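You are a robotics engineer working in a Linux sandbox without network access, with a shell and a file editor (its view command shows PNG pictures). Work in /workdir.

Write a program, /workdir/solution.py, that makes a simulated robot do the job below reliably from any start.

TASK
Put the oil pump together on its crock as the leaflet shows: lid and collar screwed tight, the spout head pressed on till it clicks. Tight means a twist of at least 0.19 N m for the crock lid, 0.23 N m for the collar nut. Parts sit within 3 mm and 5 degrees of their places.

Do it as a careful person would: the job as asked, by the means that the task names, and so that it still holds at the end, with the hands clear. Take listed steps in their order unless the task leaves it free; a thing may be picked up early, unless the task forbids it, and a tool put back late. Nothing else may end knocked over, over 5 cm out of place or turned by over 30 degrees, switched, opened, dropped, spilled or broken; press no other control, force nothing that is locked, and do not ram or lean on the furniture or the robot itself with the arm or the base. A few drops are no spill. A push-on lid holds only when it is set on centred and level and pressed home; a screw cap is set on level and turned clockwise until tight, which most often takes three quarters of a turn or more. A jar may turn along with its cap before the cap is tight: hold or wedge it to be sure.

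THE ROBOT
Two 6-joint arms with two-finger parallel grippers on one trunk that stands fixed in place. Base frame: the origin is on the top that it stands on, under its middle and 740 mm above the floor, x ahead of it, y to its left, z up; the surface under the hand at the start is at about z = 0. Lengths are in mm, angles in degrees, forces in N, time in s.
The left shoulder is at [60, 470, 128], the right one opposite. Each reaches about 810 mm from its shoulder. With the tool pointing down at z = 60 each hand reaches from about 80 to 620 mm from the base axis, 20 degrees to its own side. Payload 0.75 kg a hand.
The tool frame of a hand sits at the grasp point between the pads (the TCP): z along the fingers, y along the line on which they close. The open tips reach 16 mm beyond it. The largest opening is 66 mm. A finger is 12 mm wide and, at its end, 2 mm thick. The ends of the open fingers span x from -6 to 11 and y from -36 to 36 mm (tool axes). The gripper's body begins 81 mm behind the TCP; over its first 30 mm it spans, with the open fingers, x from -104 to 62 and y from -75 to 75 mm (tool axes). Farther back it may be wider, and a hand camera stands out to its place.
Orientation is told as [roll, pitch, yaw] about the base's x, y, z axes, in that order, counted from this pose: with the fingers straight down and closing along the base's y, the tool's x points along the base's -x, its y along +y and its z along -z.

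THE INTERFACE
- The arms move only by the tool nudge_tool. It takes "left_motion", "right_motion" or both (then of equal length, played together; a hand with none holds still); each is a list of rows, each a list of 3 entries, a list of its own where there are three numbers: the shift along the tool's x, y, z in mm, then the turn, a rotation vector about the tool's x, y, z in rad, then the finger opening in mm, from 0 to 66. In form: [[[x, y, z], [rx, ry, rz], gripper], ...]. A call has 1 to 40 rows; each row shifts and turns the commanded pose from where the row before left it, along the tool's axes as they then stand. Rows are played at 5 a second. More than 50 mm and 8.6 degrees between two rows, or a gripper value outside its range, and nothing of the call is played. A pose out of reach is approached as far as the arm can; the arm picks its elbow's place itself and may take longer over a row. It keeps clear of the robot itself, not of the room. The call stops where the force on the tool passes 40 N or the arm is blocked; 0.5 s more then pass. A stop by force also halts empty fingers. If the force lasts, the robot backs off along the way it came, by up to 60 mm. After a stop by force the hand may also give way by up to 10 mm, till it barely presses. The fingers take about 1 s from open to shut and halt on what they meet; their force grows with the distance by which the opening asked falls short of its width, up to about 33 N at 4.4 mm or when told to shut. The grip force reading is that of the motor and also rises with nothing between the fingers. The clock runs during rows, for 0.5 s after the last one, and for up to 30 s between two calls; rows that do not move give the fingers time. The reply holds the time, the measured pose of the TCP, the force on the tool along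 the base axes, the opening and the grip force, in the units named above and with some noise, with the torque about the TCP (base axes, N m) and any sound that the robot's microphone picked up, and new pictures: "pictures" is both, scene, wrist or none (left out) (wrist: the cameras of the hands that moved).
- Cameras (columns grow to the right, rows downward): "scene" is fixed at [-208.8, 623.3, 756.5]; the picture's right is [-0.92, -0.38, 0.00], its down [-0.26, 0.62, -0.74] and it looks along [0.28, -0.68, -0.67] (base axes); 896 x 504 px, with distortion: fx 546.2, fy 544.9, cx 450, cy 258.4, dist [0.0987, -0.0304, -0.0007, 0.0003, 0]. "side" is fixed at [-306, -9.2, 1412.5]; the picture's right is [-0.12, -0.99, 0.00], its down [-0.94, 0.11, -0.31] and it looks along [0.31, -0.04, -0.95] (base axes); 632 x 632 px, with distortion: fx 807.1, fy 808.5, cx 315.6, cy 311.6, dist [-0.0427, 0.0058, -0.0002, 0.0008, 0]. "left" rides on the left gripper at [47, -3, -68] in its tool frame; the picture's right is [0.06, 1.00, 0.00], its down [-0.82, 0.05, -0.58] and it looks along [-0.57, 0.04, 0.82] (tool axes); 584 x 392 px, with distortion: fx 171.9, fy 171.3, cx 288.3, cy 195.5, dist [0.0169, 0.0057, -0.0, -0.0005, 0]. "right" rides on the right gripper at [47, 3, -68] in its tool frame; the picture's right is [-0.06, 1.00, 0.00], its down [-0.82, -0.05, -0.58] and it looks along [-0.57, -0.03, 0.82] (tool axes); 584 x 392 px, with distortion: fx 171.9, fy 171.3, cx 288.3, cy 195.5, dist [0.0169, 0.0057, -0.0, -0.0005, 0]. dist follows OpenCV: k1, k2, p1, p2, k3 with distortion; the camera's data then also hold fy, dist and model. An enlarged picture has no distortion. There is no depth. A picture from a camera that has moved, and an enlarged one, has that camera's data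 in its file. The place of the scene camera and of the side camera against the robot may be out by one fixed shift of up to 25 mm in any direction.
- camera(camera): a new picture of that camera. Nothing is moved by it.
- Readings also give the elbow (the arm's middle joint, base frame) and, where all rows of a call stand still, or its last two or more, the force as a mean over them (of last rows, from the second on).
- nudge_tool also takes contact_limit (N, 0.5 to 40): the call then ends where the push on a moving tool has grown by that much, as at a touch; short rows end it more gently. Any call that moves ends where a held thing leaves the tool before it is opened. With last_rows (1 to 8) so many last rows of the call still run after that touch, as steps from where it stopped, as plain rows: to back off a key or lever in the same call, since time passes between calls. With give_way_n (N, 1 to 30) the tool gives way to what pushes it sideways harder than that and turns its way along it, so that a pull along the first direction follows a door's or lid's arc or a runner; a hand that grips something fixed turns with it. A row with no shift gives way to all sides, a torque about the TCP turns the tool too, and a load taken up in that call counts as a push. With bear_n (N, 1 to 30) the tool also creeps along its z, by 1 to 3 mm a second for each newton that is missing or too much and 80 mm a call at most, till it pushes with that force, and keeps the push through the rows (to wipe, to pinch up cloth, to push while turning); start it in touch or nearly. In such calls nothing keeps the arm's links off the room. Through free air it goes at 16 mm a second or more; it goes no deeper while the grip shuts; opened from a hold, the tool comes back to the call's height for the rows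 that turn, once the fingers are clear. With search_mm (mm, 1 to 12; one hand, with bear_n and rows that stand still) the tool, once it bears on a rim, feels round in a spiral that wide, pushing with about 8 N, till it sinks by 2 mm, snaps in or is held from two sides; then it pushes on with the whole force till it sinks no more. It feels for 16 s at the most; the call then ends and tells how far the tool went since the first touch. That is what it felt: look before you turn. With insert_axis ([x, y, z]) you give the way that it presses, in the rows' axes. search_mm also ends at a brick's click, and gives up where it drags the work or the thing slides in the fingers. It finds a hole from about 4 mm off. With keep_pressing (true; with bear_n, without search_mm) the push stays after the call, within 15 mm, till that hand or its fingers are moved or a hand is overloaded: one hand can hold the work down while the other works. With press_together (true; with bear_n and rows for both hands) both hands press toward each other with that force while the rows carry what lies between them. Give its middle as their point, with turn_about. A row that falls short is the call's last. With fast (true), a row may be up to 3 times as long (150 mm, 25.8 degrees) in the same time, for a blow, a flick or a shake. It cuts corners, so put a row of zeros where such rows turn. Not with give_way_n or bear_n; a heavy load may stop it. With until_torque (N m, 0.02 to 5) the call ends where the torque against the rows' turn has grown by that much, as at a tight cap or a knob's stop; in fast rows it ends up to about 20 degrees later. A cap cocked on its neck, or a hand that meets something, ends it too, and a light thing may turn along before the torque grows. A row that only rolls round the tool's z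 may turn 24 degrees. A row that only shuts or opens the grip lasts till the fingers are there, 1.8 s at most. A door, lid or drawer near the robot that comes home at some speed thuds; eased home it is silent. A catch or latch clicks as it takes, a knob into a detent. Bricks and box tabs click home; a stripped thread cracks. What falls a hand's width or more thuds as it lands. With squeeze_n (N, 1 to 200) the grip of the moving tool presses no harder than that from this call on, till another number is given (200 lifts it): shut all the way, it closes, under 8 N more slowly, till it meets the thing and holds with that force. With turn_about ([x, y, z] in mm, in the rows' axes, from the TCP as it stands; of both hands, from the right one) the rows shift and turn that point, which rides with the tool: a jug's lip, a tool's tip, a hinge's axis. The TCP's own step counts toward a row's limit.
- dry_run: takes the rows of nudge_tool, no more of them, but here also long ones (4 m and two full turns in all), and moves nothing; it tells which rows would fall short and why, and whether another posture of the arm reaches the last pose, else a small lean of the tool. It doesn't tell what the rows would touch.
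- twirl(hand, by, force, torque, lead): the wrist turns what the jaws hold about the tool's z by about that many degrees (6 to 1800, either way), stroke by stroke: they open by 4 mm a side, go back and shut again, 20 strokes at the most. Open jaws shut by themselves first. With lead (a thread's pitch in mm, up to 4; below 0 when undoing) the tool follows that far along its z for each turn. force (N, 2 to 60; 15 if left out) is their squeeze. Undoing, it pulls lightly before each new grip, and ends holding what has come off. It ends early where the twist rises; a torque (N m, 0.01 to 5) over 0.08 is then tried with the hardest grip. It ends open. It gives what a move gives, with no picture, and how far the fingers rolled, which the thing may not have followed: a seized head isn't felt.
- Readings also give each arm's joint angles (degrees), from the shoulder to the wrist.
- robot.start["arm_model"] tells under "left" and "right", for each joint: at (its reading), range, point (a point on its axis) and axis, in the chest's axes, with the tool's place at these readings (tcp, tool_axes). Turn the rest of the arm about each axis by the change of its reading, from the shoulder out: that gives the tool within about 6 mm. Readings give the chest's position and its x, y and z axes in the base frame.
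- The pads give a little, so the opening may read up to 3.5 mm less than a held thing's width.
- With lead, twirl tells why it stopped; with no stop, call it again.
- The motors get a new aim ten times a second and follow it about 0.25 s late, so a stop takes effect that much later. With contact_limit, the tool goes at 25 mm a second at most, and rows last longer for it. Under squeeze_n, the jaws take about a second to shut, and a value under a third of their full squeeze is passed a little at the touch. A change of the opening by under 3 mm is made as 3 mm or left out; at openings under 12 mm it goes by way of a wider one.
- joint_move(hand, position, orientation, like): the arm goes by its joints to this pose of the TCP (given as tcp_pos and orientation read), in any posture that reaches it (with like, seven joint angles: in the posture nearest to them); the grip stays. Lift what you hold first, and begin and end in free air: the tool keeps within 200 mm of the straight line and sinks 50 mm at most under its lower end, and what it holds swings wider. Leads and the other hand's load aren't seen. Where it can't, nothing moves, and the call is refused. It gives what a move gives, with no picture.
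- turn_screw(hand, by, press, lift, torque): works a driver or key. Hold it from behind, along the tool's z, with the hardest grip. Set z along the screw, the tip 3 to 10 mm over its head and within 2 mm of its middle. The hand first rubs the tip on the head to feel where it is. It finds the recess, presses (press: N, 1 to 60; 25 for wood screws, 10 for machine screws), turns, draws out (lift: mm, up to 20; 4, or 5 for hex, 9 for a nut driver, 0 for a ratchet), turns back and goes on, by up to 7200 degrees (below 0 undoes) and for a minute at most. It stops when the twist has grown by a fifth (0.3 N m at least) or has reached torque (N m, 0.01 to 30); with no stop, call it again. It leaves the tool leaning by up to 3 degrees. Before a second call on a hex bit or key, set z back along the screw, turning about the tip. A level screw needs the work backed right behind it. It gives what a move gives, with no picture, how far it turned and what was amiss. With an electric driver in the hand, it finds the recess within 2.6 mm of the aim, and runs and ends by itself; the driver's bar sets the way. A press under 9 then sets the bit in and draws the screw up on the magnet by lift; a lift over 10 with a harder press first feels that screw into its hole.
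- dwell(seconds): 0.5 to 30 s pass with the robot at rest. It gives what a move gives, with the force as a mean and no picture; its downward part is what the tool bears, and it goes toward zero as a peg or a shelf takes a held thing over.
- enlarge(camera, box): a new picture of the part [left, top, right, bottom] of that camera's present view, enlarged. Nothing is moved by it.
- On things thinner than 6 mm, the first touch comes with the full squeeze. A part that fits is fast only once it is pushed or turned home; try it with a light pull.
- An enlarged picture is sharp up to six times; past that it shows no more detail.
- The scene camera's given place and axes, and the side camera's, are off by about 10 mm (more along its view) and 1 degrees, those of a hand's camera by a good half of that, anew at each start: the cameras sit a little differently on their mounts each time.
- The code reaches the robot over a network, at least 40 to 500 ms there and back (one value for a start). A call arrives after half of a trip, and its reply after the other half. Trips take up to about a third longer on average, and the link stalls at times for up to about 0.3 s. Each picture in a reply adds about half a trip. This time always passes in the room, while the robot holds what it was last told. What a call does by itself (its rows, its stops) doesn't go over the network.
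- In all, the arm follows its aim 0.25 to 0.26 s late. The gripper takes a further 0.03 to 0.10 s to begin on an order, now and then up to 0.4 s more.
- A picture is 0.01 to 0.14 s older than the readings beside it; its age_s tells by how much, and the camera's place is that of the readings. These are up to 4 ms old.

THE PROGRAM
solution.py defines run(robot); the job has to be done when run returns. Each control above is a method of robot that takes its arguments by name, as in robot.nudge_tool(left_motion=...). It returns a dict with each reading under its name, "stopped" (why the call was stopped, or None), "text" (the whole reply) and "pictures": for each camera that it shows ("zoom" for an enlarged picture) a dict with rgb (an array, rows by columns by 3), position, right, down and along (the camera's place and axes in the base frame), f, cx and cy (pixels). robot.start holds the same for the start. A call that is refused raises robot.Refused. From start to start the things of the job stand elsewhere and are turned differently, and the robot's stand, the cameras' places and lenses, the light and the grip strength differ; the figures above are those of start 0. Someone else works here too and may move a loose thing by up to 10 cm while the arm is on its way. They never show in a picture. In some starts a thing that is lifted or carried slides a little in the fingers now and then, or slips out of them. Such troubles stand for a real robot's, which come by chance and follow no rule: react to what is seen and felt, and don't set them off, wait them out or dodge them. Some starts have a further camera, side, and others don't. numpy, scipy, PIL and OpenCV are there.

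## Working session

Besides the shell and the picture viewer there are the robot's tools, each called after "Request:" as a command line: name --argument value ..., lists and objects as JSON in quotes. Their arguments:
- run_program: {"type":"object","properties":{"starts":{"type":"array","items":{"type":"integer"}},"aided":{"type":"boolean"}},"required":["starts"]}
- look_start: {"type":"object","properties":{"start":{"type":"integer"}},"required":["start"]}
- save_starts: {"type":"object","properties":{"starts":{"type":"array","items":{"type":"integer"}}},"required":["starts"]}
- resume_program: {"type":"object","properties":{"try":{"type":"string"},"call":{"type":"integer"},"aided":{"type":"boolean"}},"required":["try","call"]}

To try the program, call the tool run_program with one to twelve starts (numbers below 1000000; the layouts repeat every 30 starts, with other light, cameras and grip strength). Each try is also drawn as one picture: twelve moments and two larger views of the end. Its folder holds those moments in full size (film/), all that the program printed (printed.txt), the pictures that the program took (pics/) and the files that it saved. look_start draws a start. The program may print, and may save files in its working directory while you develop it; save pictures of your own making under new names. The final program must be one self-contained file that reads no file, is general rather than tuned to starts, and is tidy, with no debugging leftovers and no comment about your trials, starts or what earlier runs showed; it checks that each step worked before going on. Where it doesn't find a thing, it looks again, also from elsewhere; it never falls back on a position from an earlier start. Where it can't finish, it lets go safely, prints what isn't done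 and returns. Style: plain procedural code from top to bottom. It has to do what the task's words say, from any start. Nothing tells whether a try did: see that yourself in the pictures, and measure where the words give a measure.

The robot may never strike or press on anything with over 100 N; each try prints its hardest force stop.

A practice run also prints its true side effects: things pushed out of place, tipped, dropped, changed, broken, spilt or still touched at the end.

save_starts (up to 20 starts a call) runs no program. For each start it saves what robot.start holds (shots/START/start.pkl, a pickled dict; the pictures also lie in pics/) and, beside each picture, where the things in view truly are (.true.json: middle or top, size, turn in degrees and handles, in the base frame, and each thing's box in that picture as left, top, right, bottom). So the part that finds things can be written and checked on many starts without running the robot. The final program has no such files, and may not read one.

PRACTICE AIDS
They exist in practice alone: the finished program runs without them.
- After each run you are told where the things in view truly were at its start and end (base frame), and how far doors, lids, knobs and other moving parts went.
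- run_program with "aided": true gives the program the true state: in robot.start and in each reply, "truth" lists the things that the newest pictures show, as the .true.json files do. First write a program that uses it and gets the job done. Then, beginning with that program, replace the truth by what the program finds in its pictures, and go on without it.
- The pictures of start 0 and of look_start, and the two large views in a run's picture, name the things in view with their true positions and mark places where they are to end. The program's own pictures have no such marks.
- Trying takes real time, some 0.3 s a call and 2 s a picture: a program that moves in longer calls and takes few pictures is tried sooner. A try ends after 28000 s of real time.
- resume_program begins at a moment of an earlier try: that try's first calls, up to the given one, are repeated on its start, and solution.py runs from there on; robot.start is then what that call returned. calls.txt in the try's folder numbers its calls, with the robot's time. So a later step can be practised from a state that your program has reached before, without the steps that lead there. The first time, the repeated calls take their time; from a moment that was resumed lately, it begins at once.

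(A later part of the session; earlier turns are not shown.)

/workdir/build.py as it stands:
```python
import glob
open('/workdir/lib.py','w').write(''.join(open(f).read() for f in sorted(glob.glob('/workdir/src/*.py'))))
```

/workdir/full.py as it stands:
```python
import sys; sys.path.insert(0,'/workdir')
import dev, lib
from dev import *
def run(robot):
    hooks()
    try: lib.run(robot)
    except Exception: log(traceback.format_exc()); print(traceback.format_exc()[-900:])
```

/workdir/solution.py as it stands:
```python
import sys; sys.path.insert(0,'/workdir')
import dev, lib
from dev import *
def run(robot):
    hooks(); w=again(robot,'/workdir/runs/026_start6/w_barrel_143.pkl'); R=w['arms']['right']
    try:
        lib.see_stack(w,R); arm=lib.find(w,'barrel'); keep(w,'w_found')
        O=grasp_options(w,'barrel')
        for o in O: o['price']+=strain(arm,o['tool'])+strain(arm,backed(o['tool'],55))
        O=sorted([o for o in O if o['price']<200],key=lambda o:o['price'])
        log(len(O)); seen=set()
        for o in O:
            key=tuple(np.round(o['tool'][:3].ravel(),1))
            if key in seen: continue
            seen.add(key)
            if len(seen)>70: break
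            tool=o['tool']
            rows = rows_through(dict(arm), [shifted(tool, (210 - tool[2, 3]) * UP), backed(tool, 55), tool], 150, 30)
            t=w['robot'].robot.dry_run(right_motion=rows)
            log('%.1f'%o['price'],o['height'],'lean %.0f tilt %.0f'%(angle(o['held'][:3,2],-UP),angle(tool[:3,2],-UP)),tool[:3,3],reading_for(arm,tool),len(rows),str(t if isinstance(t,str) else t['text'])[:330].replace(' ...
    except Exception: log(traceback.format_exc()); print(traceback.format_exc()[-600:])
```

```bash
cd /workdir && cat src/d_calib.py src/d_find.py src/e_move.py
```

```text
# ---------------------------------------------------------------- calibration

BOARD_OF = {"left": "blue", "right": "green"}


def views_of(views, hand):
    return [view for view in views if view["arm"]["name"] == hand]


def rough_board(views, name):
    """The place on the table where a board's colour fills its rectangle best."""
    xs, ys = np.arange(-200, 600, 5.0), np.arange(-650, 650, 5.0)
    colour = table_map(views, name, xs, ys, BOARD_TOP).real
    colour = (colour / (np.percentile(colour, 98) + 0.01) - 0.4).astype(np.float32)
    patch = np.stack(np.broadcast_arrays(np.arange(-165, 166, 5)[None], np.arange(-165, 166, 5)[:, None], 0), -1)
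    best = (-np.inf, None)
    for yaw in range(-90, 90, 3):
        inside = (np.abs((patch @ turn([0, 0, yaw]))[..., :2]) < SHAPES[name]["half"]).all(-1)
        _, score, _, (column, row) = cv2.minMaxLoc(cv2.filter2D(colour, -1, np.float32(inside / inside.sum())))
        if score > best[0]:
            best = (score, frame([xs[column], ys[row], 0], turn([0, 0, yaw])))
    return best[1]


def finger_view(views):
    """The fingers against a plain ground: the brighter end of what each pixel showed in these views."""
    view = dict(views[0], log=np.percentile([view["log"] for view in views], 70, axis=0).astype(np.float32))
    return dict(view, maps={}, width=None), {"kind": "fingers", "width": np.mean([view["width"] for view in views])}


def calibrate(world, views):
    """Finds each arm's joint offsets, its camera's seat and the boards from the survey's pictures."""
    arms = list(world["arms"].values())
    for arm in arms:
        arm["offsets"] = np.zeros(6)
    fingers = [finger_view(views_of(views, arm["name"])) for arm in arms]
    for arm, (view, shape) in zip(arms, fingers):
        def place_camera(values):
            arm["mount_error"] = values
            return [inverse(camera_on_tool(arm))]
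        fit_edges([(view, dict(shape, cue="dark"), ())], place_camera, [0.4] * 3 + [5] * 3, [12, 8, 5, 3, 2, 1, 0.5])
    for view in views:
        view["maps"] = {}
    boards = {name: rough_board(views_of(views, hand), name) for hand, name in BOARD_OF.items()}

    def place(values):
        for arm, part in zip(arms, values[6:30].reshape(2, 12)):
            arm["offsets"], arm["mount_error"] = part[:6], part[6:]
        for (name, pose), (yaw, x, y) in zip(boards.items(), values[:6].reshape(2, 3)):
            world["things"][name] = pose @ step([0, 0, yaw, x, y, 0])
        for view, slack in zip(views, values[30:].reshape(-1, 6)):
            view["slack"] = slack
        eyes = [inverse(eye_pose(view)) for view in views]
        return [eye @ world["things"][name] for eye in eyes for name in boards] + [inverse(camera_on_tool(arm)) for arm in arms]

    pairs = [(view, SHAPES[name], ()) for view in views for name in boards]
    pairs += [(view, dict(shape, cue="dark", closeness=0.1), ()) for view, shape in fingers]
    deviations = np.r_[[5, 30, 30] * 2, [0.5, 0.7, 0.7, 2.5, 1.5, 2.5, 0.5, 0.5, 0.5, 5, 5, 5] * 2]
    values = np.r_[np.zeros(6), np.ravel([(np.zeros(6), arm["mount_error"]) for arm in arms])]
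    values, _ = fit_edges(pairs, place, deviations, [35, 28, 20, 12, 8, 5, 3, 2], values)
    deviations = np.r_[deviations, [0.1, 0.1, 0.1, 0.2, 0.2, 0.2] * len(views)]
    _, support = fit_edges(pairs, place, deviations, [2, 1.5, 1, 0.7], np.r_[values, np.zeros(6 * len(views))])
    if share_found(support[:-2]) < 0.35:
        raise Mishap("the boards are not seen well enough to calibrate the arms")


def balance_colours(world, views):
    """Finds the colour cast of each hand's camera from the board on its side."""
    for hand, name in BOARD_OF.items():
        spots = carry(world["things"][name], [(x, y, BOARD_TOP) for x in range(-90, 91, 30) for y in range(-60, 61, 30)])
        colour = np.median(mean_over(views_of(views, hand), "log", spots), 0)
        world["arms"][hand]["cast"] = np.float32(colour - colour.mean() - SHAPES[name]["colour"])
    for view in views:
        view["maps"] = {}


# ---------------------------------------------------------------- finding things

CELL, STOREY = 2.0, 5.0


def refit(views, parts, about, deviations, reaches, hiders=()):
    """Fits things, given as (name, pose), to these views as one body; gives its move and the share of edges found.

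    The deviations are those of a turn and a shift of the frame about."""
    pairs, seen_at = [], []
    for view in views:
        eye = inverse(eye_pose(view))
        for name, pose in parts:
            others = [(SHAPES[other], inverse(pose) @ at) for other, at in [*parts, *hiders] if other != name]
            pairs.append((view, SHAPES[name], others))
            seen_at.append((eye @ about, inverse(about) @ pose))
    values, support = fit_edges(pairs, lambda values: [eye @ step(values) @ pose for eye, pose in seen_at], deviations, reaches)
    return about @ step(values) @ inverse(about), share_found(support)


def mean_over(views, kind, points):
    """The mean of a layer at these points of the room, over the views that show them."""
    total, count = 0, 0
    for view in views:
        local = carry(inverse(eye_pose(view)), points)
        pixels = project(view, local)
        seen = sample(layer(view, "free"), pixels) * (local[..., 2] > 20)
        if kind == "grain":
            uu, uv, vv = np.moveaxis(sample(layer(view, kind, 1.3), pixels), -1, 0)
            du, dv = (np.gradient(pixels[..., k], axis=1) + 1j * np.gradient(pixels[..., k], axis=0) for k in (0, 1))
            size = uu * abs(du) ** 2 + 2 * uv * (du * dv.conj()).real + vv * abs(dv) ** 2
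            values = (uu * du * du + 2 * uv * du * dv + vv * dv * dv) / (size + 1e-6) * (uu + vv)
        else:
            values = sample(layer(view, kind), pixels)
        total, count = total + seen.T * values.T, count + seen.T
    return (total / (count + (0.7 if kind == "grain" else 0.01))).T


def table_map(views, kind, xs, ys, height):
    """A map from above at this height. In that of the grain, an edge is a complex number of twice its angle."""
    return mean_over(views, kind, np.stack(np.broadcast_arrays(xs[None], ys[:, None], height), -1)).astype(np.complex64)


def pattern(name, pose):
    """What a thing shows from above, as points with weights: its edges, and its colour against the ground around it."""
    shape = SHAPES[name]
    local, tangents = outline(shape, carry(inverse(pose), pose[:3, 3] + 400 * UP), shape["bounds"][0] / 5)
    points, tangents = carry(pose, local), tangents @ pose[:3, :3].T
    turns = -(tangents[:, 0] - 1j * tangents[:, 1]) ** 2
    if shape["kind"] == "leaflet":
        outward = np.cross(tangents, np.cross(pose[:3, :3] @ shape["rise"], pose[:3, 1]))
        inner, outer = points - 10 * unit(outward), points + 10 * unit(outward)
    else:
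        ways = np.array([heading(degrees) for degrees in range(0, 360, 20)])
        corners = points[(points @ ways.T).argmax(0)] + 7 * ways
        outer = np.vstack([corners + share * (np.roll(corners, 1, 0) - corners) for share in (0, 0.33, 0.67)])
        axis = np.where(np.hypot(local[:, :1], local[:, 1:2]) < shape["bounds"][0] + 1, local * UP, local * [1, 0, 1])
        inner = carry(pose, 0.6 * local + 0.4 * axis)[::3]
    colour = "red" if name == "spout" else "grey"
    return [("grain", points, turns / abs(turns).sum()), (colour, inner, np.full(len(inner), 0.4 / len(inner))),
            (colour, outer, np.full(len(outer), -0.4 / len(outer)))]


def off_others(world, points, name):
    """The distance of points from the robot and from all things but the boards and the named one with what is on it."""
    own = world["stack"] if name in world["stack"] else [name]
    return np.min([off_robot(points)] + [off_thing(points, other, pose) for other, pose in world["things"].items()
                                         if other not in own and SHAPES[other]["kind"] != "board"], 0)


def candidates(world, views, name, rest, near, reach, maps):
    """The two poses of one way of resting, within reach of a place on the table, that suit the views best."""
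    roll, pitch, height, yaws = rest
    poses = [frame((ground + height) * UP, turn([0, 0, yaw]) @ turn([roll, pitch, 0])) @ inverse(middle_of(name))
             for yaw in yaws for ground in ([0] if name in ("leaflet", "crock") else [0, BOARD_TOP])]
    border, size = int((250 if name == "leaflet" else 100) / CELL), int(2 * reach / CELL)
    xs, ys = (near[k] - reach + CELL * np.arange(-border, size + border) for k in (0, 1))
    scores = np.zeros((len(poses), size, size), np.float32)
    for pose, score in zip(poses, scores):
        for kind, points, weights in pattern(name, pose):
            for (x, y, z), weight in zip(np.round(points / [CELL, CELL, STOREY]).astype(int), weights.astype(np.complex64)):
                if (kind, z, border) not in maps:
                    maps[kind, z, border] = table_map(views, kind, xs, ys, z * STOREY)
                score += (weight * maps[kind, z, border][border + y:, border + x:][:size, :size]).real
    places = np.stack(np.broadcast_arrays(xs[None, border:-border], ys[border:-border, None], 0), -1)
    best = scores.max(0) - (off_others(world, places + height * UP, name) < 5) - remoteness(places, near)
    for _ in range(2):
        column, line = cv2.minMaxLoc(best)[3]
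        cv2.circle(best, (column, line), 9, -9, -1)
        yield shifted(poses[scores[:, line, column].argmax()], places[line, column])


def remoteness(points, near):
    """What counts against a find that lies far from where the thing was looked for."""
    return np.maximum(np.linalg.norm((points - near)[..., :2], axis=-1) - 150, 0) / 1000


def ground_under(world, point):
    """The height of what a thing stands on at this place."""
    on_board = min(off_thing(np.r_[point[:2], 0], name, world["things"][name]) for name in BOARD_OF.values()) < 4.5
    return BOARD_TOP if on_board else 0.0


def fit_resting(world, views, name, pose, reaches):
    """Fits a thing that rests somewhere; gives a score and its pose. One that can only stand level is held to the ground."""
    if name == "leaflet":
        deviations = [0.01, 0.01, 3, 8, 8, 1]
    elif name in ("lid", "collar", "spout") or is_lying(pose):
        deviations = [4, 4, 4, 5, 5, 2]
    else:
        deviations = [0.01, 0.01, 0.01, 5, 5, 0.1]
        pose = frame(np.r_[pose[:2, 3], 0 if name == "crock" else ground_under(world, pose[:3, 3])])
    change, support = refit(views, [(name, pose)], frame(centre_of(name, pose)), deviations, reaches)
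    pose = change @ pose
    contrast = sum(mean_over(views, kind, points) @ weights for kind, points, weights in pattern(name, pose)[1:])
    return support + contrast, pose


def search(world, views, name, near, reach, maps):
    """The poses that a thing may have within reach of a place on the table, the likeliest first."""
    rests = RESTS["lid on the crock" if name == "lid" and name in world["stack"] else name]
    found = [fit_resting(world, views, name, pose, [8, 6, 6, 4, 4, 3, 2, 1.5])
             for rest in rests for pose in candidates(world, views, name, rest, near, reach, maps)]
    found.sort(key=lambda entry: remoteness(entry[1][:3, 3], near) - entry[0])
    return [pose for _, pose in found]


# ---------------------------------------------------------------- moving the arms

FRICTION = np.array([0.08, 0.45, 0.14, 0.05, 0.06, 0.08])
RELUCTANCE = np.array([0.5, 1.0, 0.5, 0.5, 0.5, 0.1])
TOOL = np.eye(4)


def reading_for(arm, pose):
    """The joint readings at which the tool truly has this pose."""
    return joints_for(arm, pose) - arm["offsets"]


def row(change, grip):
    return [change[:3, 3].tolist(), np.radians(turn_of(change[:3, :3])).tolist(), float(grip)]


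def pause(arm, count):
    return [row(TOOL, arm["grip"])] * count


def rows_through(arm, goals, pace=35, swing=8):
    """Rows along straight lines through these true poses, turning the way that the joints allow."""
    rows, joints, here = [], arm["joints"], arm["read"]
    for goal in goals:
        final = reading_for(arm, goal)
        begin, end = here[:3, 3], arm_points(arm, final)[2][:3, 3]
        turns = [arm_points(arm, joints + share * (final - joints))[2][:3, :3] for share in np.linspace(0, 1, 17)]
        sweep = 16 * max(np.linalg.norm(turn_of(a.T @ b)) for a, b in zip(turns, turns[1:]))
        count = int(max(np.linalg.norm(end - begin) / pace, sweep / swing)) + 1
        for share in np.arange(1, count + 1) / count:
            pose = frame(begin + share * (end - begin), arm_points(arm, joints + share * (final - joints))[2][:3, :3])
            rows.append(row(inverse(here) @ pose, arm["grip"]))
            here = pose
        arm["lag"] = np.clip(arm["lag"] + final - joints, -FRICTION, FRICTION)
        joints = final
    return rows


def load_pose(arm):
    return true_tool(arm) @ arm["load"]["held"]


def unload(world, arm):
    """Notes where the held part has left the hand; gives its name."""
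    name = arm["load"]["name"]
    world["things"][name], world["last seen"][name] = load_pose(arm), centre_of(name, load_pose(arm))
    arm["load"] = None
    return name


def play(world, rows, **options):
    """Plays rows for one hand or both, in as many calls as it takes; ends at the first stop."""
    count = max(map(len, rows.values()))
    rows = {hand: own + pause(world["arms"][hand], count - len(own)) for hand, own in rows.items()}
    for first in range(0, count, 40):
        reply = world["robot"].nudge_tool(pictures="none", **options,
                                          **{hand + "_motion": own[first:first + 40] for hand, own in rows.items()})
        world["clicked"] |= bool(re.search("heard:.*(snap|click)", reply["text"]))
        for arm in world["arms"].values():
            note_readings(arm, reply)
        for arm in world["arms"].values():
            if arm["load"] and arm["width"] < arm["load"]["width"] / 2:
                raise Mishap(f"the {unload(world, arm)} slipped out of the fingers")
        if reply["stopped"]:
            break
    return reply


def move(world, arm, *goals, pace=35):
    """Takes the tool through these poses; it comes to rest some millimetres off the last."""
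    reply = play(world, {arm["name"]: rows_through(arm, goals, pace) + pause(arm, 1)})
    if reply["stopped"] or np.linalg.norm(miss(arm, goals[-1], TOOL)[3:]) > 30:
        raise Mishap(f"the {arm['name']} hand did not get where it was sent ({reply['stopped']})")


def jog(world, arm, change):
    """Turns the joints by a little; each joint's aim is first taken through its band of friction."""
    change = change / max(1, np.abs(change).sum() / 6, np.abs(change[:3]).sum() / 2.5)
    lag = np.where(np.abs(change) > 0.04, np.sign(change) * FRICTION, 0.7 * arm["lag"])
    aim, before = change + lag - arm["lag"], arm["joints"]
    reply = play(world, {arm["name"]: [row(inverse(arm["read"]) @ arm_points(arm, before + aim)[2], arm["grip"])]
                         + pause(arm, 1)})
    moved = arm["joints"] - before
    arm["lag"] = np.where(np.abs(moved) > 0.15, np.sign(moved) * FRICTION, np.clip(lag + change - moved, -FRICTION, FRICTION))
    return reply


def miss(arm, goal, held, joints=None):
    """How far a frame that rides with the tool is from its goal: a turn and a shift, in the goal's axes."""
    return step_of(inverse(goal) @ true_tool(arm, joints) @ held)


def correction(arm, goal, held, along):
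    """The small change of the joints that best takes a frame on the tool to its goal."""
    error, slack = miss(arm, goal, held), np.array([0.5, 0.5, 1.0, 0.15, 0.15, along / 2])
    slopes = np.array([miss(arm, goal, held, arm["joints"] + 0.01 * axis) - error for axis in np.eye(6)]).T * 100
    scaled = np.vstack([slopes / slack[:, None], np.diag(RELUCTANCE)])
    return -np.linalg.lstsq(scaled, np.r_[error / slack, np.zeros(6)], rcond=None)[0]


def settle(world, arm, goal, held, across, along):
    """Creeps up on a goal until it is met within about so many mm across and along the goal's z."""
    for count in range(-int(np.linalg.norm(miss(arm, goal, held)) / 5), 12):
        error = miss(arm, goal, held)
        if max(np.hypot(*error[3:5]) / across, abs(error[5]) / along, np.abs(error[:3]).max() / 1.5) < 1 + max(count, 0) / 10:
            return
        if jog(world, arm, correction(arm, goal, held, along))["stopped"]:
            break
    if np.linalg.norm(miss(arm, goal, held)[3:]) > 2 + 2 * along:
        raise Mishap(f"the {arm['name']} hand does not come to rest where it should")


def glide(world, arm, begin, end, held, stride):
    """Creeps along the line between two poses; where something is in the way, it eases off and gives False."""
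    way = end[:3, 3] - begin[:3, 3]
    count = max(1, int(np.ceil(np.linalg.norm(way) / stride)))
    for left in np.arange(count)[::-1] / count:
        goal = shifted(end, -left * way)
        stopped = jog(world, arm, correction(arm, goal, held, 0.8))["stopped"]
        behind = (goal - true_tool(arm) @ held)[:3, 3] @ unit(way)
        if stopped or (way[2] < 0 and behind > stride + 1 and arm["force"][2] > 8):
            jog(world, arm, -correction(arm, goal, held, 0.8))
            return False
    return True


def rise(world, arm, height):
    """Lifts the tool straight up, with next to no drift."""
    glide(world, arm, true_tool(arm), shifted(true_tool(arm), height * UP), TOOL, 6)


def lift_off(world, arm, height):
    """Lifts the tool in one go, which is the way to end a push."""
    move(world, arm, shifted(true_tool(arm), height * UP), pace=10)


def set_grip(world, arm, opening, squeeze=200):
    arm["grip"] = opening
    play(world, {arm["name"]: pause(arm, 3)}, squeeze_n=squeeze)


def ceiling(arm, tool):
    """The greatest height at which the arm reaches a tool pose that is moved straight up or down."""
    wrist = tool[:3, 3] - arm["links"][2] * tool[:3, 2] - arm["shoulder"]
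    return tool[2, 3] - wrist[2] + np.sqrt(max((arm["links"][:2].sum() - 10) ** 2 - wrist[:2] @ wrist[:2], 0))


def tallest(world):
    return max(around(name, pose)[:, 2].max() for name, pose in world["things"].items() if "drums" in SHAPES[name])


def travel(world, arm, goal):
    """Takes the hand and its load up, across above everything, and down to a pose."""
    hanging = np.linalg.norm(around(arm["load"]["name"], arm["load"]["held"]), axis=1).max() if arm["load"] else 20
    height = max(210, tallest(world) + hanging + 30)
    corners = [shifted(pose, max(min(height, ceiling(arm, pose)) - pose[2, 3], 0) * UP) for pose in (true_tool(arm), goal)]
    move(world, arm, *corners, goal, pace=25 if arm["load"] else 35)


def mirrored(arm, position, angles):
    """A pose that is given for the left hand, for either hand."""
    side = arm["side"]
    rotation = Rotation.from_euler("xyz", np.multiply(angles, [side, 1, side]), degrees=True).as_matrix()
    return frame(np.multiply(position, [1, side, 1]), rotation @ turn([0, 180, 0]))


def park(world, arm):
    """Takes a hand out of the other's way."""
    rest = mirrored(arm, (220, 320, 270), (0, 0, -45))
    if np.linalg.norm(miss(arm, rest, TOOL)[3:]) > 30:
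        travel(world, arm, rest)


def outward(arm, point):
    """The yaw of the tool at this place when the wrist is not rolled."""
    return bearing(point - arm["shoulder"])
```

```bash
cd /workdir && cat src/f_look.py src/g_plan.py src/h_job.py
```

```text
# ---------------------------------------------------------------- looking

SURVEY = [((260, 180, 300), (0, 0, -45)), ((190, 260, 290), (0, 0, 0)), ((250, 370, 300), (0, 0, -60)),
          ((170, 330, 270), (0, 0, -90)), ((120, 220, 260), (0, 0, -150)), ((40, 230, 300), (0, 0, -100)),
          ((60, 190, 310), (0, 0, -20)), ((160, 220, 250), (25, 0, -45)), ((170, 170, 250), (0, -20, 0)),
          ((170, 200, 250), (0, 0, -90)), ((170, 200, 250), (0, 20, -60))]
WIDE = (120, 0, 464, 230)


def look(world, arm, box):
    reply = world["robot"].enlarge(camera=arm["name"], box=[int(round(edge)) for edge in box])
    return make_view(reply["pictures"]["zoom"], arm)


def look_at(world, arm, points):
    """An enlarged picture from a hand's camera that holds these points of the room."""
    lens = arm["lens"]
    pixels = project(lens, carry(inverse(true_tool(arm) @ camera_on_tool(arm)), points))
    low, high = np.clip([pixels.min(0), pixels.max(0)], 0, lens["size"])
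    size = lens["size"] * np.clip(((high - low) / lens["size"]).max(), 1 / 6, 1)
    corner = np.clip((low + high - size) / 2, 0, lens["size"] - size)
    return look(world, arm, np.r_[corner, corner + size])


def survey(world):
    """Takes both hands over their sides of the table; returns the pictures."""
    arms, views = world["arms"].values(), []
    for arm in arms:
        arm["grip"] = 66
    play(world, {arm["name"]: rows_through(arm, [mirrored(arm, (260, 200, 290), (0, 0, 0))]) for arm in arms})
    for position, angles in SURVEY:
        play(world, {arm["name"]: rows_through(arm, [mirrored(arm, position, angles)]) + pause(arm, 2) for arm in arms})
        views += [look(world, arm, WIDE) for arm in arms]
    return views


def go_over(world, arm, point, height, roll=0, short=0):
    """Takes the open hand over a point, as near to that height as it reaches and short of it by so much."""
    park(world, world["arms"][OTHER[arm["name"]]])
    out = heading(outward(arm, point))
    if np.hypot(*(point - world["things"]["crock"][:3, 3])[:2]) < 140:
        height = max(height, tallest(world) + 55)
    distance = np.clip((point - arm["shoulder"]) @ out - short, 190, 525)
    tool = tool_down(arm["shoulder"] * [1, 1, 0] + distance * out + height * UP, bearing(out) + roll)
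    arm["grip"] = 66
    travel(world, arm, shifted(tool, min(ceiling(arm, tool) - height, 0) * UP))


def look_around(world, arm, point):
    """Wide pictures of a place on the table from three sides."""
    views = []
    for roll, short in ((0, 90), (70, 50), (-70, 50)):
        go_over(world, arm, point, 290, roll, short)
        views.append(look(world, arm, WIDE))
    return views


def confirm(world, arm, name, pose):
    """Looks closely at where a thing is thought to be; notes its pose if it is there."""
    view = look_at(world, arm, around(name, pose, 15))
    poses = [pose] + ([pose @ end_for_end(name)] if name in ("barrel", "rod") and is_lying(pose) else [])
    score, pose = max((fit_resting(world, [view], name, pose, [8, 6, 4, 3, 2, 1, 0.7]) for pose in poses),
                      key=lambda entry: entry[0])
    sure = score > (0.5 if name == "ball" else 0.62)
    if sure:
        world["things"][name] = pose
    return sure


def arm_for(world, name, point):
    """The arm that works on a thing at this place."""
    usual = world["arms"]["right" if name in ON_GREEN else "left"]
    return usual if point[1] * usual["side"] > -130 else world["arms"][OTHER[usual["name"]]]


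def guesses(world, name, near):
    """Poses that a thing may have, from ever wider searches."""
    if name in world["things"]:
        yield world["things"][name]
    yield from search(world, look_around(world, arm_for(world, name, near), near), name, near, 180, {})[:3]
    for arm in world["arms"].values():
        park(world, arm)
    views = survey(world)
    for hand in sorted(SIDE, key=lambda hand: -SIDE[hand] * near[1]):
        yield from search(world, views_of(views, hand), name, np.array([200, 260 * SIDE[hand], 0]), 320, {})[:3]


def find(world, name):
    """Finds a loose thing; gives the arm whose hand is now over it."""
    near = world["last seen"][name]
    for pose in guesses(world, name, near):
        arm = arm_for(world, name, pose[:3, 3])
        go_over(world, arm, centre_of(name, pose), 210)
        if confirm(world, arm, name, pose):
            world["last seen"][name] = centre_of(name, world["things"][name])
            return arm
        world["things"].pop(name, None)
    raise Mishap(f"the {name} is nowhere to be seen")


# ---------------------------------------------------------------- planning

# How a part may be pinched: at which height of its axis, how far beyond the TCP, its width there and a price.
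PINCHES = {"lid": [(28.5, 8, 54, 0), (28.5, 11, 54, 3)],
           "collar": [(13, 8, 50.4, 0), (14, 11, 50.4, 3)],
           "barrel": [(116, 5, 40, 0), (94, 6, 31.2, 2), (82, 6, 31.2, 4), (94, 12, 31.2, 6), (65, 12, 31.2, 14),
                      (35, 12, 31.2, 25)],
           "ball": [(9, 10, 18, 0), (9, 13, 18, 3)],
           "spring": [(44, 8, 23, 0), (44, 11, 23, 1), (46, 13, 23, 4), (30, 12, 23, 12)],
           "rod": [(82, 8, 12, 0), (82, 13, 12, 3), (60, 13, 12, 12)],
           "spout": [(24.5, 4, 44, 0), (24.5, 11, 44, 4)]}
BODY = np.array([(x, y, -81) for x in range(-44, 39, 20) for y in range(-75, 76, 25)]
                + [(x, y, z) for x in np.linspace(-104, 62, 8) for y in (-27, 27) for z in (-88, -169)]
                + [(62, y, -62) for y in (-21, 21)]
                + [50 * heading(degrees) + z * UP for degrees in range(0, 360, 45) for z in (-130, -220)])
HOPELESS = 200


def finger_points(opening):
    """Points on the edges of both fingers, in the tool's frame."""
    edges = np.vstack([FINGER[:4] + share * (FINGER[4:] - FINGER[:4]) for share in (0, 0.1, 0.2, 0.35, 0.5, 0.75, 1)])
    one = np.vstack([edges, (edges[::2] + edges[1::2]) / 2]) + [0, opening / 2, 0]
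    return np.vstack([one, one * [1, -1, 1]])


def crowding(things, tools, points, wanted):
    """For each tool pose, a price for these points of the hand having less than the wanted room."""
    points = np.einsum("nij,kj->nki", tools[:, :3, :3], points) + tools[:, None, :3, 3]
    gaps = [points[..., 2], off_robot(points, 12)] + [off_thing(points, name, pose) for name, pose in things.items()]
    lacking = np.maximum(1 - np.min(gaps, 2) / wanted, 0)
    return (10 * lacking ** 2 + HOPELESS * (lacking > 1)).sum(0)


def strain(arm, tool):
    """A price for the arm's posture at this pose of the tool."""
    joints = reading_for(arm, tool)
    spare = arm["links"][:2].sum() - np.linalg.norm(tool[:3, 3] - arm["links"][2] * tool[:3, 2] - arm["shoulder"])
    if spare < 4 or np.min([joints - arm["limits"][:, 0], arm["limits"][:, 1] - joints]) < 6:
        return HOPELESS
    return (joints[3] / 60) ** 2 + (joints[5] / 150) ** 2 + max(40 - joints[4], 0) ** 2 / 100 + max(25 - spare, 0) ** 2 / 100


def can_reach(world, arm, tool):
    """Asks the robot whether it would come down to this pose, with a little to spare beside its own base."""
    tool = shifted(tool, -4 * heading(outward(arm, tool[:3, 3])))
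    rows = rows_through(dict(arm), [shifted(tool, (210 - tool[2, 3]) * UP), backed(tool, 55), tool], 150, 30)
    return arm["name"] + " hand would fall short" not in world["robot"].dry_run(**{arm["name"] + "_motion": rows})


def backed(tool, distance):
    return tool @ frame(-distance * UP)


def beside(name, pose, held):
    """A pose of a held part from which the hand's camera sees past it to where it would be in this pose."""
    camera_side = unit((pose @ inverse(held))[:3, 0] * [1, 1, 0])
    return shifted(pose, 8 * UP - (SHAPES[name]["bounds"][0] + 12) * camera_side)


def others_than(world, name):
    return {other: pose for other, pose in world["things"].items() if other != name}


def plan_entry(world, arm, name, held):
    """How to hold a part just over the opening that it goes into; gives a price and the part's pose."""
    yaws = [SPOUT_YAW] if name == "spout" else ALL_ROUND
    poses = np.array([frame(mouth_for(world, name) + HOVER * UP, turn([0, 0, yaw])) for yaw in yaws])
    prices = crowding(others_than(world, name), shifted(poses, -15 * UP) @ inverse(held), BODY, 20)
    prices += [sum(strain(arm, at @ inverse(held)) for at in (pose, beside(name, pose, held))) for pose in poses]
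    return prices.min(), poses[prices.argmin()]


def free_spot(world, arm):
    """The roomiest place near the middle of the board on an arm's side."""
    name = BOARD_OF[arm["name"]]
    board = world["things"][name]
    spots = carry(board, [(x, y, BOARD_TOP) for x in range(-60, 61, 15) for y in range(-40, 41, 10)])
    room = [off_others(world, spots + 5 * UP, None)]
    room += [np.linalg.norm(spots - carry(board, [x, y, 0]), axis=1) + 30 for x, y, _, _ in SHAPES[name]["holders"]]
    return spots[np.min(room, 0).argmax()]


def plan_rest(world, arm, name, grasp, attitude):
    """How to set a part down on the board with this attitude, in any yaw; gives a price and the part's pose."""
    poses = np.array([frame(rotation=turn([0, 0, yaw]) @ attitude) @ inverse(middle_of(name)) for yaw in ALL_ROUND])
    poses = shifted(poses, free_spot(world, arm) - around(name, poses[0])[:, 2].min() * UP)
    tools, others = poses @ inverse(grasp["held"]), others_than(world, name)
    prices = crowding(others, shifted(poses, 8 * UP), around(name, TOOL), 8) + crowding(others, tools, BODY, 20)
    prices += crowding(others, tools, finger_points(grasp["opening"]), 3) + [strain(arm, tool) for tool in tools]
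    return prices.min(), poses[prices.argmin()]


def grasp_options(world, arm, name):
    """The ways to grasp a part, each with a price for how it suits the part, the arm and the room around it."""
    things, options = world["things"], []
    pose = things[name]
    ends = [TOOL, end_for_end(name)] if name == "spring" and is_lying(pose) else [TOOL]
    leans = range(-96, 97, 12) if is_lying(pose) else range(-48, 73, 12)
    ways = [(end, spin, lean) for end in ends for spin in ALL_ROUND for lean in leans
            if (pose @ end @ tool_down(UP, spin, lean))[2, 2] < -0.3]
    leans = np.array([lean for _, _, lean in ways])
    for height, depth, width, price in PINCHES[name]:
        grasps = [tool_down(height * UP, spin, lean) @ frame([-1 if name in TWIST else -3, 0, -depth]) for _, spin, lean in ways]
        tools = np.array([pose @ end @ grasp for (end, _, _), grasp in zip(ways, grasps)])
        tilts = np.degrees(np.arccos(np.clip(-tools[:, 2, 2], -1, 1)))
        prices = price + (tilts / 30) ** 2 + (leans / np.where(leans > 0, 30, 20)) ** 2 + 10 * tools[:, 2, 1] ** 2
        prices += (4 if name in TWIST else 2) * (leans != 0)
        prices += crowding(things, tools, BODY, 20) + crowding(things, backed(tools, 55), BODY, 20)
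        prices += crowding(things, tools, finger_points(width + 2), 3)
        openings = np.minimum([width + 24, width + 12], 66)
        rooms = np.array([extra + sum(crowding(things, backed(tools, back), finger_points(opening), 6) for back in (0, 25))
                          for opening, extra in zip(openings, (0, 2))])
        prices += rooms.min(0)
        for k in np.nonzero(prices < HOPELESS)[0]:
            price = prices[k] + strain(arm, tools[k]) + strain(arm, backed(tools[k], 55))
            price += 4 * sum(np.linalg.norm(step_of(inverse(tool) @ tools[k])) < 25 for tool in world["tried"])
            options.append({"price": price, "tool": tools[k], "held": inverse(grasps[k]), "end": ways[k][0],
                            "height": height, "width": width, "opening": openings[rooms[:, k].argmin()]})
    return sorted((option for option in options if option["price"] < HOPELESS), key=lambda option: option["price"])


def plan_route(world, arm, name, grasp):
    """Where a part can go from a grasp: straight to its place, or else onto the board, upright or as it rests.

    Gives a price and the attitude in which it is to be set down, if any."""
    pose = world["things"][name] @ grasp["end"]
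    routes = [(plan_entry(world, arm, name, grasp["held"])[0], None)]
    if routes[0][0] > 15:
        routes.append((15 + plan_rest(world, arm, name, grasp, np.eye(3))[0], np.eye(3)))
        if is_lying(pose) and np.linalg.norm(centre_of(name, pose) - free_spot(world, arm)) > 40:
            routes.append((30 + plan_rest(world, arm, name, grasp, pose[:3, :3])[0], pose[:3, :3]))
    return min(routes, key=lambda route: route[0])


def plan_grasp(world, arm, name):
    """The best grasp that the arm can reach."""
    options = grasp_options(world, arm, name)
    for first in range(0, min(len(options), 400), 80):
        batch = options[first:first + 80]
        for option in batch:
            price, option["rest"] = plan_route(world, arm, name, option)
            option["price"] += price
        for option in sorted(batch, key=lambda option: option["price"])[:50]:
            if option["price"] < HOPELESS and can_reach(world, arm, option["tool"]):
                world["tried"].append(option["tool"])
                return option
    raise Mishap(f"there is no room to grasp the {name}")


# ---------------------------------------------------------------- handling the parts

def check_grip(arm, name, width):
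    if not width - 5 < arm["width"] < width + 1:
        raise Mishap(f"the fingers did not close on the {name}")


def take(world, arm, name, plan):
    """Grasps a part as planned and lifts it a little."""
    things, arm["grip"] = world["things"], plan["opening"]
    travel(world, arm, backed(plan["tool"], 55))
    if not confirm(world, arm, name, things[name]):
        raise Mishap(f"the {name} is no longer where it was")
    pose = things[name] @ plan["end"]
    tool = pose @ inverse(plan["held"])
    if np.linalg.norm(step_of(inverse(plan["tool"]) @ tool)) > 12:
        raise Mishap(f"the {name} has moved")
    settle(world, arm, backed(tool, 40), TOOL, 3, 6)
    if not (glide(world, arm, backed(tool, 40), backed(tool, 8), TOOL, 6) and glide(world, arm, backed(tool, 8), tool, TOOL, 3)):
        raise Mishap(f"something is in the way of the fingers at the {name}")
    for higher in (0, 2, 4):
        settle(world, arm, backed(tool, higher), TOOL, 1.0, 1.0)
        set_grip(world, arm, 0, SQUEEZE[name])
        if arm["width"] < plan["width"] + 1:
            break
        set_grip(world, arm, plan["opening"])
    check_grip(arm, name, plan["width"])
    held = inverse(true_tool(arm)) @ pose
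    held[1, 3] -= carry(held, plan["height"] * UP)[1]
    arm["load"] = {"name": name, "held": held, "width": plan["width"], "opening": plan["opening"], "home": pose}
    del things[name]
    rise(world, arm, 24)


def let_go(world, arm):
    """Opens the fingers and takes them up off the part."""
    opening = arm["load"]["opening"]
    unload(world, arm)
    set_grip(world, arm, opening)
    rise(world, arm, 30)


def see_load(arm, view):
    """Finds how the held part sits in the fingers, in which it may have slid or swung."""
    name, tool = arm["load"]["name"], true_tool(arm, view["joints"])
    shape, deviations = ("held ball", [0.01] * 3 + [1, 0.1, 1]) if name == "ball" else (name, [1, 4, 2, 2, 0.5, 2])
    fits = []
    for swing, slide in [(0, 0)] + [(swing, slide) for swing in (-20, -10, 0, 10, 20) for slide in (0, 7) if swing or slide]:
        pose = tool @ frame(8 * UP) @ step([0, swing, 0, 0, 0, slide - 8]) @ arm["load"]["held"]
        change, support = refit([view], [(shape, pose)], tool, deviations, [3, 2, 1] if name == "ball" else [6, 4, 3, 2, 1, 0.5])
        fits.append((support - 0.05 * bool(fits), change @ pose))
        if name == "ball" or fits[0][0] > 0.6:
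            break
    arm["load"]["held"] = inverse(tool) @ max(fits, key=lambda fit: fit[0])[1]


def put_down(world, arm, pose):
    """Sets the held part down in this pose and takes the hand away."""
    load = arm["load"]
    travel(world, arm, shifted(pose, 40 * UP) @ inverse(load["held"]))
    see_load(arm, look_at(world, arm, around(load["name"], load_pose(arm), 10)))
    settle(world, arm, shifted(pose, 30 * UP), load["held"], 2, 4)
    if glide(world, arm, shifted(pose, 30 * UP), shifted(pose, 6 * UP), load["held"], 6):
        glide(world, arm, shifted(pose, 6 * UP), shifted(pose, -4 * UP), load["held"], 2)
    let_go(world, arm)


def fetch(world, name):
    """Gets a part into a hand in a way that suits its place, by way of the board if need be; gives the arm."""
    for _ in range(4):
        arm = find(world, name)
        plan = plan_grasp(world, arm, name)
        take(world, arm, name, plan)
        if plan["rest"] is None:
            return arm
        put_down(world, arm, plan_rest(world, arm, name, arm["load"], plan["rest"])[1])
    raise Mishap(f"the {name} can't be held as its place needs")
```

```bash
cd /workdir && cat src/i_stack.py src/j_build.py
```

```text
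# ---------------------------------------------------------------- watching the stack of parts on the crock

def mouth_for(world, name):
    """The middle of the top of what a part goes into or over."""
    return top_of(STEPS[name][1], world["things"][STEPS[name][1]])


def on_axis(world, height):
    """The point of the crock's axis at this height above its foot."""
    return world["things"]["crock"][:3, 3] + height * UP


def seat_of(world, name):
    return frame(on_axis(world, STEPS[name][0]), turn([0, 0, SPOUT_YAW]))


def showing(world, but=None):
    """The things of the stack that can be seen, with their poses."""
    return [(name, world["things"][name]) for name in world["stack"] if name not in (*INSIDE, but)]


def move_stack(world, change):
    for name in world["stack"]:
        world["things"][name] = change @ world["things"][name]


def fit_stack(world, view, reaches, hiders=(), toppings=((),)):
    """Moves the stack to where a view shows it, with the best suited of these further parts; tells whether it does."""
    fits = [refit([view], [*showing(world), *topping], world["things"]["crock"], [0.01] * 3 + [reaches[0]] * 2 + [2],
                  reaches, hiders) for topping in toppings]
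    change, support = max(fits, key=lambda fit: fit[1])
    if support > 0.45:
        move_stack(world, change)
        world["last seen"]["crock"] = on_axis(world, 0)
    return support > 0.45


def see_stack(world, arm, newcomer=None):
    """Finds the stack with an empty hand; gives the picture. A newcomer is a part that may be on top of it."""
    things, before = world["things"], world["last seen"]["crock"]
    for guess in guesses(world, "lid" if "lid" in world["stack"] else "crock", before):
        move_stack(world, frame((guess[:3, 3] - on_axis(world, 0)) * [1, 1, 0]))
        toppings = [[(newcomer, shifted(seat_of(world, newcomer), over * UP))] for over in (0, 8) if newcomer]
        go_over(world, arm, on_axis(world, 0), 215, short=20)
        view = look_at(world, arm, np.vstack([around(*thing, 12) for thing in sum(toppings, showing(world))]))
        if fit_stack(world, view, [12, 10, 8, 6, 4, 2, 1], (), [(), *toppings]):
            world["stack seen by"] = arm["name"]
            return view
        move_stack(world, frame(before - things["crock"][:3, 3]))
    raise Mishap("the crock is nowhere to be seen")


def bore_contrast(world, arm):
    """Looks straight down the barrel; tells how much lighter its bottom's middle is than the darkest ring around it.

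    The empty valve seat is dark, the ball is light within a dark ring, and the spring hides that ring."""
    barrel = world["things"]["barrel"]
    over = top_of("barrel", barrel) + 65 * UP
    tool = tool_down(over, outward(arm, over) + 90 * arm["side"]) @ frame(arm["mount"][:3, 3] * [-1, -1, 0])
    travel(world, arm, tool)
    settle(world, arm, tool, TOOL, 2, 6)
    view = look_at(world, arm, around("barrel", barrel, 6))
    change, _ = refit([view], [("barrel", barrel)], barrel, [0.01] * 3 + [3, 3, 1], [4, 3, 2, 1], showing(world, "barrel"))
    rings = [[radius * heading(degrees) + 12 * UP for degrees in ALL_ROUND] for radius in np.arange(1, 13, 0.5)]
    light = mean_over([view], "log", carry(change @ barrel, rings)).mean(-1)
    return np.median(light[:7]) - np.percentile(light[12:], 10)


def turned_to_tube(view, pose):
    """The pose of an upright spout head, turned to where the view shows its red tube."""
    ways = np.array([heading(degrees) for degrees in range(0, 360, 2)])
    spokes = pose[:3, 3] + 26 * UP + ways[:, None] * np.arange(34, 68, 3)[:, None]
    return frame(pose[:3, 3], turn([0, 0, bearing(mean_over([view], "red", spokes).mean(1) ** 4 @ ways)]))


def is_on_stack(world, arm, name):
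    """Looks whether a part is on the stack, at its seat or above it; if so, notes its pose."""
    things, stack = world["things"], world["stack"]
    if name in stack:
        stack.remove(name)
    view = see_stack(world, arm, None if name in INSIDE else name)
    pose = seat_of(world, name)
    if name in INSIDE:
        contrast = bore_contrast(world, arm)
        there = contrast > 0.4 if name == "ball" else contrast < 0.75 * world["ball's contrast"]
        world[name + "'s contrast"] = contrast
    else:
        pose = turned_to_tube(view, pose) if name == "spout" else pose
        poses = [shifted(pose, height * UP) for height in (0, 4, 8, max(things[name][2, 3] - pose[2, 3], 12))]
        fits = [(*refit([view], [(name, pose)], pose, [2, 2, 4, 1, 1, 4], [4, 3, 2, 1, 0.5], showing(world)), pose)
                for pose in poses]
        change, support, pose = max(fits, key=lambda fit: fit[1] + 0.05 * (fit[2] is poses[0]))
        pose, there = change @ pose, support > 0.42
        if there:
            fit_stack(world, view, [2, 1], [(name, pose)])
    if there:
        things[name] = pose
        stack.append(name)
    return there


def off_seat(world, name):
    """How far a part of the stack is from its seat: a turn and a shift."""
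    seat, pose = seat_of(world, name), world["things"][name]
    return np.r_[turn_of(turn_onto(UP, pose[:3, 2]))[:2], wrap(bearing(pose[:3, 0]) - SPOUT_YAW) * (name == "spout"),
                 (pose - seat)[:3, 3]]


def is_home(world, name):
    error = off_seat(world, name)
    height = 1.5 if name == "spout" and not world["clicked"] else 7 if name == "rod" else 3.5
    return np.abs(error[:3]).max() < 4 and abs(error[5]) < height


# ---------------------------------------------------------------- setting parts on and making them fast

def aim(world, arm, name):
    """Brings the held part just over its opening, by looking at both together; gives its pose there."""
    load, things, base = arm["load"], world["things"], STEPS[name][1]
    price, goal = plan_entry(world, arm, name, load["held"])
    if price > HOPELESS:
        raise Mishap(f"the {name} sits badly in the fingers")
    travel(world, arm, shifted(beside(name, goal, load["held"]), 10 * UP) @ inverse(load["held"]))
    for first in (True, False, False, False):
        settle(world, arm, beside(name, goal, load["held"]) if first else goal, load["held"], 3 if first else 1, 3)
        view = look_at(world, arm, np.vstack([around(name, load_pose(arm), 6), around(*showing(world)[-1], 6)]))
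        before = load["held"]
        see_load(arm, view)
        hiders = [(name, load_pose(arm))]
        if first and not fit_stack(world, view, [5, 4, 3, 2, 1], hiders):
            world["stack seen by"] = None
            raise Mishap("the crock is not where it was")
        if first or name in ON_GREEN:
            deviations = [1.5, 1.5, 0.01, 0.5, 0.5, 1] if base == "rod" else [0.01] * 3 + [1, 1, 0.5]
            things[base] = refit([view], [(base, things[base])], things[base], deviations, [3, 2, 1, 0.5],
                                 hiders + showing(world, base))[0] @ things[base]
        goal = frame(mouth_for(world, name) + HOVER * UP, goal[:3, :3])
        if not first and np.linalg.norm((load["held"] - before)[:3, 3]) < 1.5:
            break
    settle(world, arm, goal, load["held"], 0.5, 2)
    return goal


def lowest_pose(world, arm, name, goal):
    """The lowest pose on the crock's axis to which a held part can go with the fingers clear of the stack."""
    fingers = np.vstack([finger_points(arm["load"]["width"]), finger_points(arm["load"]["opening"])])
    for height in range(STEPS[name][0] + 4, 220):
        pose = frame(on_axis(world, height), goal[:3, :3])
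        points = carry(pose @ inverse(arm["load"]["held"]), fingers)
        if min(off_thing(points, *thing).min() for thing in showing(world)) > 4:
            break
    return pose


def insert(world, arm, name):
    """Lowers the held part into or over its opening as far as it goes; where it catches, aims anew."""
    for aside in ((0, 0), (0, 0), (1.2, 0), (-1.2, 0), (0, 1.2), (0, -1.2)):
        goal = shifted(aim(world, arm, name), [*aside, 0])
        lowest, held = lowest_pose(world, arm, name, goal), arm["load"]["held"]
        entered = shifted(goal, max(lowest[2, 3] - goal[2, 3], -HOVER - (28 if name == "collar" else 8)) * UP)
        if glide(world, arm, goal, entered, held, 2.5) and entered[2, 3] > lowest[2, 3] + 1:
            glide(world, arm, entered, lowest, held, 3 if name in TWIST else 5)
        if mouth_for(world, name)[2] - load_pose(arm)[2, 3] > STEPS[name][2]:
            return
        print(f"The {name} caught on its way in; aiming again.")
        rise(world, arm, goal[2, 3] + 8 - load_pose(arm)[2, 3])
    raise Mishap(f"the {name} does not go in")


def grip_pose(name, position, yaw):
    """The tool's pose for holding an upright part from straight above."""
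    height, depth, _, _ = PINCHES[name][0]
    return tool_down(position + (height + depth) * UP, yaw)


def regrip(world, arm, name, tool, clear):
    """Takes hold of a part of the stack, coming down to this pose of the tool from so far above it."""
    move(world, arm, backed(tool, clear + 4))
    settle(world, arm, backed(tool, clear), TOOL, 1.5, 3)
    glide(world, arm, backed(tool, clear), tool, TOOL, 3)
    settle(world, arm, tool, TOOL, 0.6, 1.2)
    set_grip(world, arm, 0, SQUEEZE[name])
    check_grip(arm, name, PINCHES[name][0][2])


def screw(world, arm, degrees, **options):
    """Rolls the hand clockwise while it presses down; gives the twist against it and whether it was stopped."""
    count = int(np.ceil(degrees / 4))
    rows = [row(step([0, 0, degrees / count, 0, 0, 0]), 0)] * count
    reply = play(world, {arm["name"]: rows + pause(arm, 1)}, **options)
    return -np.array(reply[arm["name"] + "_torque"]) @ true_tool(arm)[:3, 2], reply["stopped"]


def stroke_left(arm):
    return 168 + arm["side"] * arm["joints"][5]


def tighten(world, arm, wanted):
    """Turns on in small steps, bearing down hard enough to keep the crock still; tells whether the twist came."""
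    twists = [0.0]
    while len(twists) < 16 and stroke_left(arm) > 3:
        twists.append(screw(world, arm, np.clip((wanted - twists[-1]) / 0.07, 1.5, 4), bear_n=16)[0])
        if twists[-1] >= wanted:
            return True
        if len(twists) > 5 and twists[-1] < twists[-5] + 0.03:
            break
    return False


def screw_on(world, arm, name):
    """Screws a part that sits on its thread until it is tight, gripping anew whenever the wrist is wound up."""
    over, drags, clear = off_seat(world, name)[5], [0.06], 30
    for _ in range(9):
        position = on_axis(world, STEPS[name][0] + max(over, 0))
        tool = grip_pose(name, position, outward(arm, position) + 160)
        regrip(world, arm, name, tool, clear)
        tight, clear, stroke = False, 6, stroke_left(arm)
        while not tight and stroke_left(arm) > 20 and true_tool(arm)[2, 3] > tool[2, 3] - 4:
            twist, stopped = screw(world, arm, min(stroke_left(arm) - 12, 156), bear_n=5, until_torque=0.1)
            if not stopped:
                drags.append(twist)
            elif true_tool(arm)[2, 3] > tool[2, 3] - 7:
                tight = tighten(world, arm, np.clip(np.median(drags), 0.03, 0.12) + max(TWIST.values()) + 0.07)
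        over -= PITCH[name] * (stroke - stroke_left(arm)) / 360
        set_grip(world, arm, 66)
        lift_off(world, arm, 35 if tight else 12)
        if tight:
            return
    raise Mishap(f"the {name} does not get tight")


def press_on(world, arm, name):
    """Presses the gripped part straight down and lets go: the spout head ever harder till it clicks, others lightly."""
    for force in range(8, 27, 3) if name == "spout" else (4, 6):
        if not world["clicked"]:
            play(world, {arm["name"]: pause(arm, 10)}, bear_n=force, insert_axis=(-true_tool(arm)[2, :3]).tolist())
    set_grip(world, arm, 66)
    lift_off(world, arm, 35)


def set_straight(world, arm, name):
    """Takes hold of a part that sits badly on the stack and sets it straight."""
    pose = world["things"][name]
    yaw = SPOUT_YAW if name == "spout" else bearing(pose[:3, 0])
    grip = min((grip_pose(name, np.zeros(3), spin) for spin in (0, 180)), key=lambda grip: strain(arm, pose @ grip))
    regrip(world, arm, name, pose @ grip, 30)
    straight = frame(np.r_[on_axis(world, 0)[:2], pose[2, 3]], turn([0, 0, yaw]))
    held = inverse(true_tool(arm)) @ pose
    if abs(wrap(yaw - bearing(pose[:3, 0]))) > 10:
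        move(world, arm, straight @ inverse(held))
    settle(world, arm, straight, held, 0.7, 2)


# ---------------------------------------------------------------- the job

def explore(world):
    """Calibrates the arms and makes a first map of the table."""
    views = survey(world)
    calibrate(world, views)
    balance_colours(world, views)
    things = world["things"]
    middle = (things["blue"][:3, 3] + things["green"][:3, 3]) / 2
    things["leaflet"] = search(world, views, "leaflet", middle + [170, 0, 0], 200, {})[0]
    things["crock"] = search(world, views, "crock", middle, 200, {})[0]
    for hand, names in (("left", ON_BLUE), ("right", ON_GREEN)):
        maps = {}
        for name in names:
            things[name] = search(world, views_of(views, hand), name, things[BOARD_OF[hand]][:3, 3], 260, maps)[0]
    world["last seen"] = {name: centre_of(name, things[name]) for name in STEPS} | {"crock": middle * [1, 1, 0]}


def mount(world, name):
    """Does one step of the leaflet, or what is left of it."""
    arm = arm_for(world, name, world["last seen"][name])
    at_stack = np.hypot(*(world["last seen"][name] - world["last seen"]["crock"])[:2]) < 50
    if not (at_stack and name in world["things"] and is_on_stack(world, arm, name)):
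        if world["stack seen by"] != arm["name"]:
            see_stack(world, arm)
        arm = fetch(world, name)
        world["clicked"] = False
        insert(world, arm, name)
        if name == "spout":
            press_on(world, arm, unload(world, arm))
        else:
            let_go(world, arm)
        if not is_on_stack(world, arm, name):
            raise Mishap(f"the {name} did not stay where it was put")
    if name in TWIST or not is_home(world, name):
        if name in TWIST:
            screw_on(world, arm, name)
        else:
            set_straight(world, arm, name)
            press_on(world, arm, name)
        if not (is_on_stack(world, arm, name) and is_home(world, name)):
            raise Mishap(f"the {name} does not sit right")
    world["things"][name] = seat_of(world, name)


def back_off(world):
    """Gets both hands empty and clear of things."""
    for arm in world["arms"].values():
        if arm["load"]:
            rise(world, arm, 30)
            put_down(world, arm, arm["load"]["home"])
        elif arm["grip"] < 66 or true_tool(arm)[2, 3] < 230:
            set_grip(world, arm, min(max(arm["grip"], arm["width"] + 16), 66))
            lift_off(world, arm, 35)


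def retire(world):
    for arm in world["arms"].values():
        if arm["load"]:
            raise Mishap(f"the {arm['load']['name']} is still in the hand")
        park(world, arm)


def persist(world, task, *arguments):
    """Tries a task a few times, backing off after each mishap; tells whether it worked."""
    for count in range(6):
        try:
            if count:
                back_off(world)
            task(world, *arguments)
            return True
        except (Mishap, world["robot"].Refused) as mishap:
            print(f"Mishap: {mishap}.")
    return False


def new_world(robot):
    return {"robot": robot, "arms": {hand: make_arm(robot.start, hand) for hand in SIDE}, "things": {}, "last seen": {},
            "stack": ["crock"], "stack seen by": None, "tried": [], "clicked": False}


def run(robot):
    world, to_do = new_world(robot), list(STEPS)
    if persist(world, explore):
        while to_do and persist(world, mount, to_do[0]):
            to_do.pop(0)
    persist(world, retire)
    print("Not done: " + ", ".join(to_do) + "." if to_do else "The pump is put together.")
```

```bash
cd /workdir && python build.py && cp full.py solution.py && ls v/hb_* && cat mont.py && python - <<'E'
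import cv2,glob,numpy as np
fs=sorted(glob.glob('/workdir/v/hb_*.jpg'))
ims=[cv2.resize(cv2.imread(f),(584,392)) for f in fs][:6]
while len(ims)%3: ims.append(ims[0]*0)
cv2.imwrite('/workdir/v/a.png',np.vstack([np.hstack(ims[i:i+3]) for i in range(0,len(ims),3)]))
E
```

```text
v/hb_023_start0_247.jpg
v/hb_023_start0_254.jpg
v/hb_023_start1_288.jpg
v/hb_023_start1_296.jpg
v/hb_026_start3_376.jpg
v/hb_026_start3_382.jpg
import sys,cv2,numpy as np
def mont(ims,cols,out,w=None,labels=None):
    ims=[cv2.imread(i) if isinstance(i,str) else i for i in ims]
    w=w or ims[0].shape[1]
    ims=[cv2.resize(i,(w,int(i.shape[0]*w/i.shape[1])),interpolation=cv2.INTER_AREA) for i in ims]
    h=max(i.shape[0] for i in ims)
    rows=-(-len(ims)//cols)
    o=np.zeros((rows*h,cols*w,3),np.uint8)
    for k,i in enumerate(ims):
        y,x=k//cols*h,k%cols*w
        o[y:y+i.shape[0],x:x+w]=i
        if labels: cv2.putText(o,str(labels[k]),(x+4,y+16),0,.5,(0,255,255),1)
    cv2.imwrite(out,o)
if __name__=='__main__':
    f=sys.argv[4:]
    mont(f,int(sys.argv[1]),sys.argv[3],int(sys.argv[2]),[x.split('/')[-1] for x in f])
```

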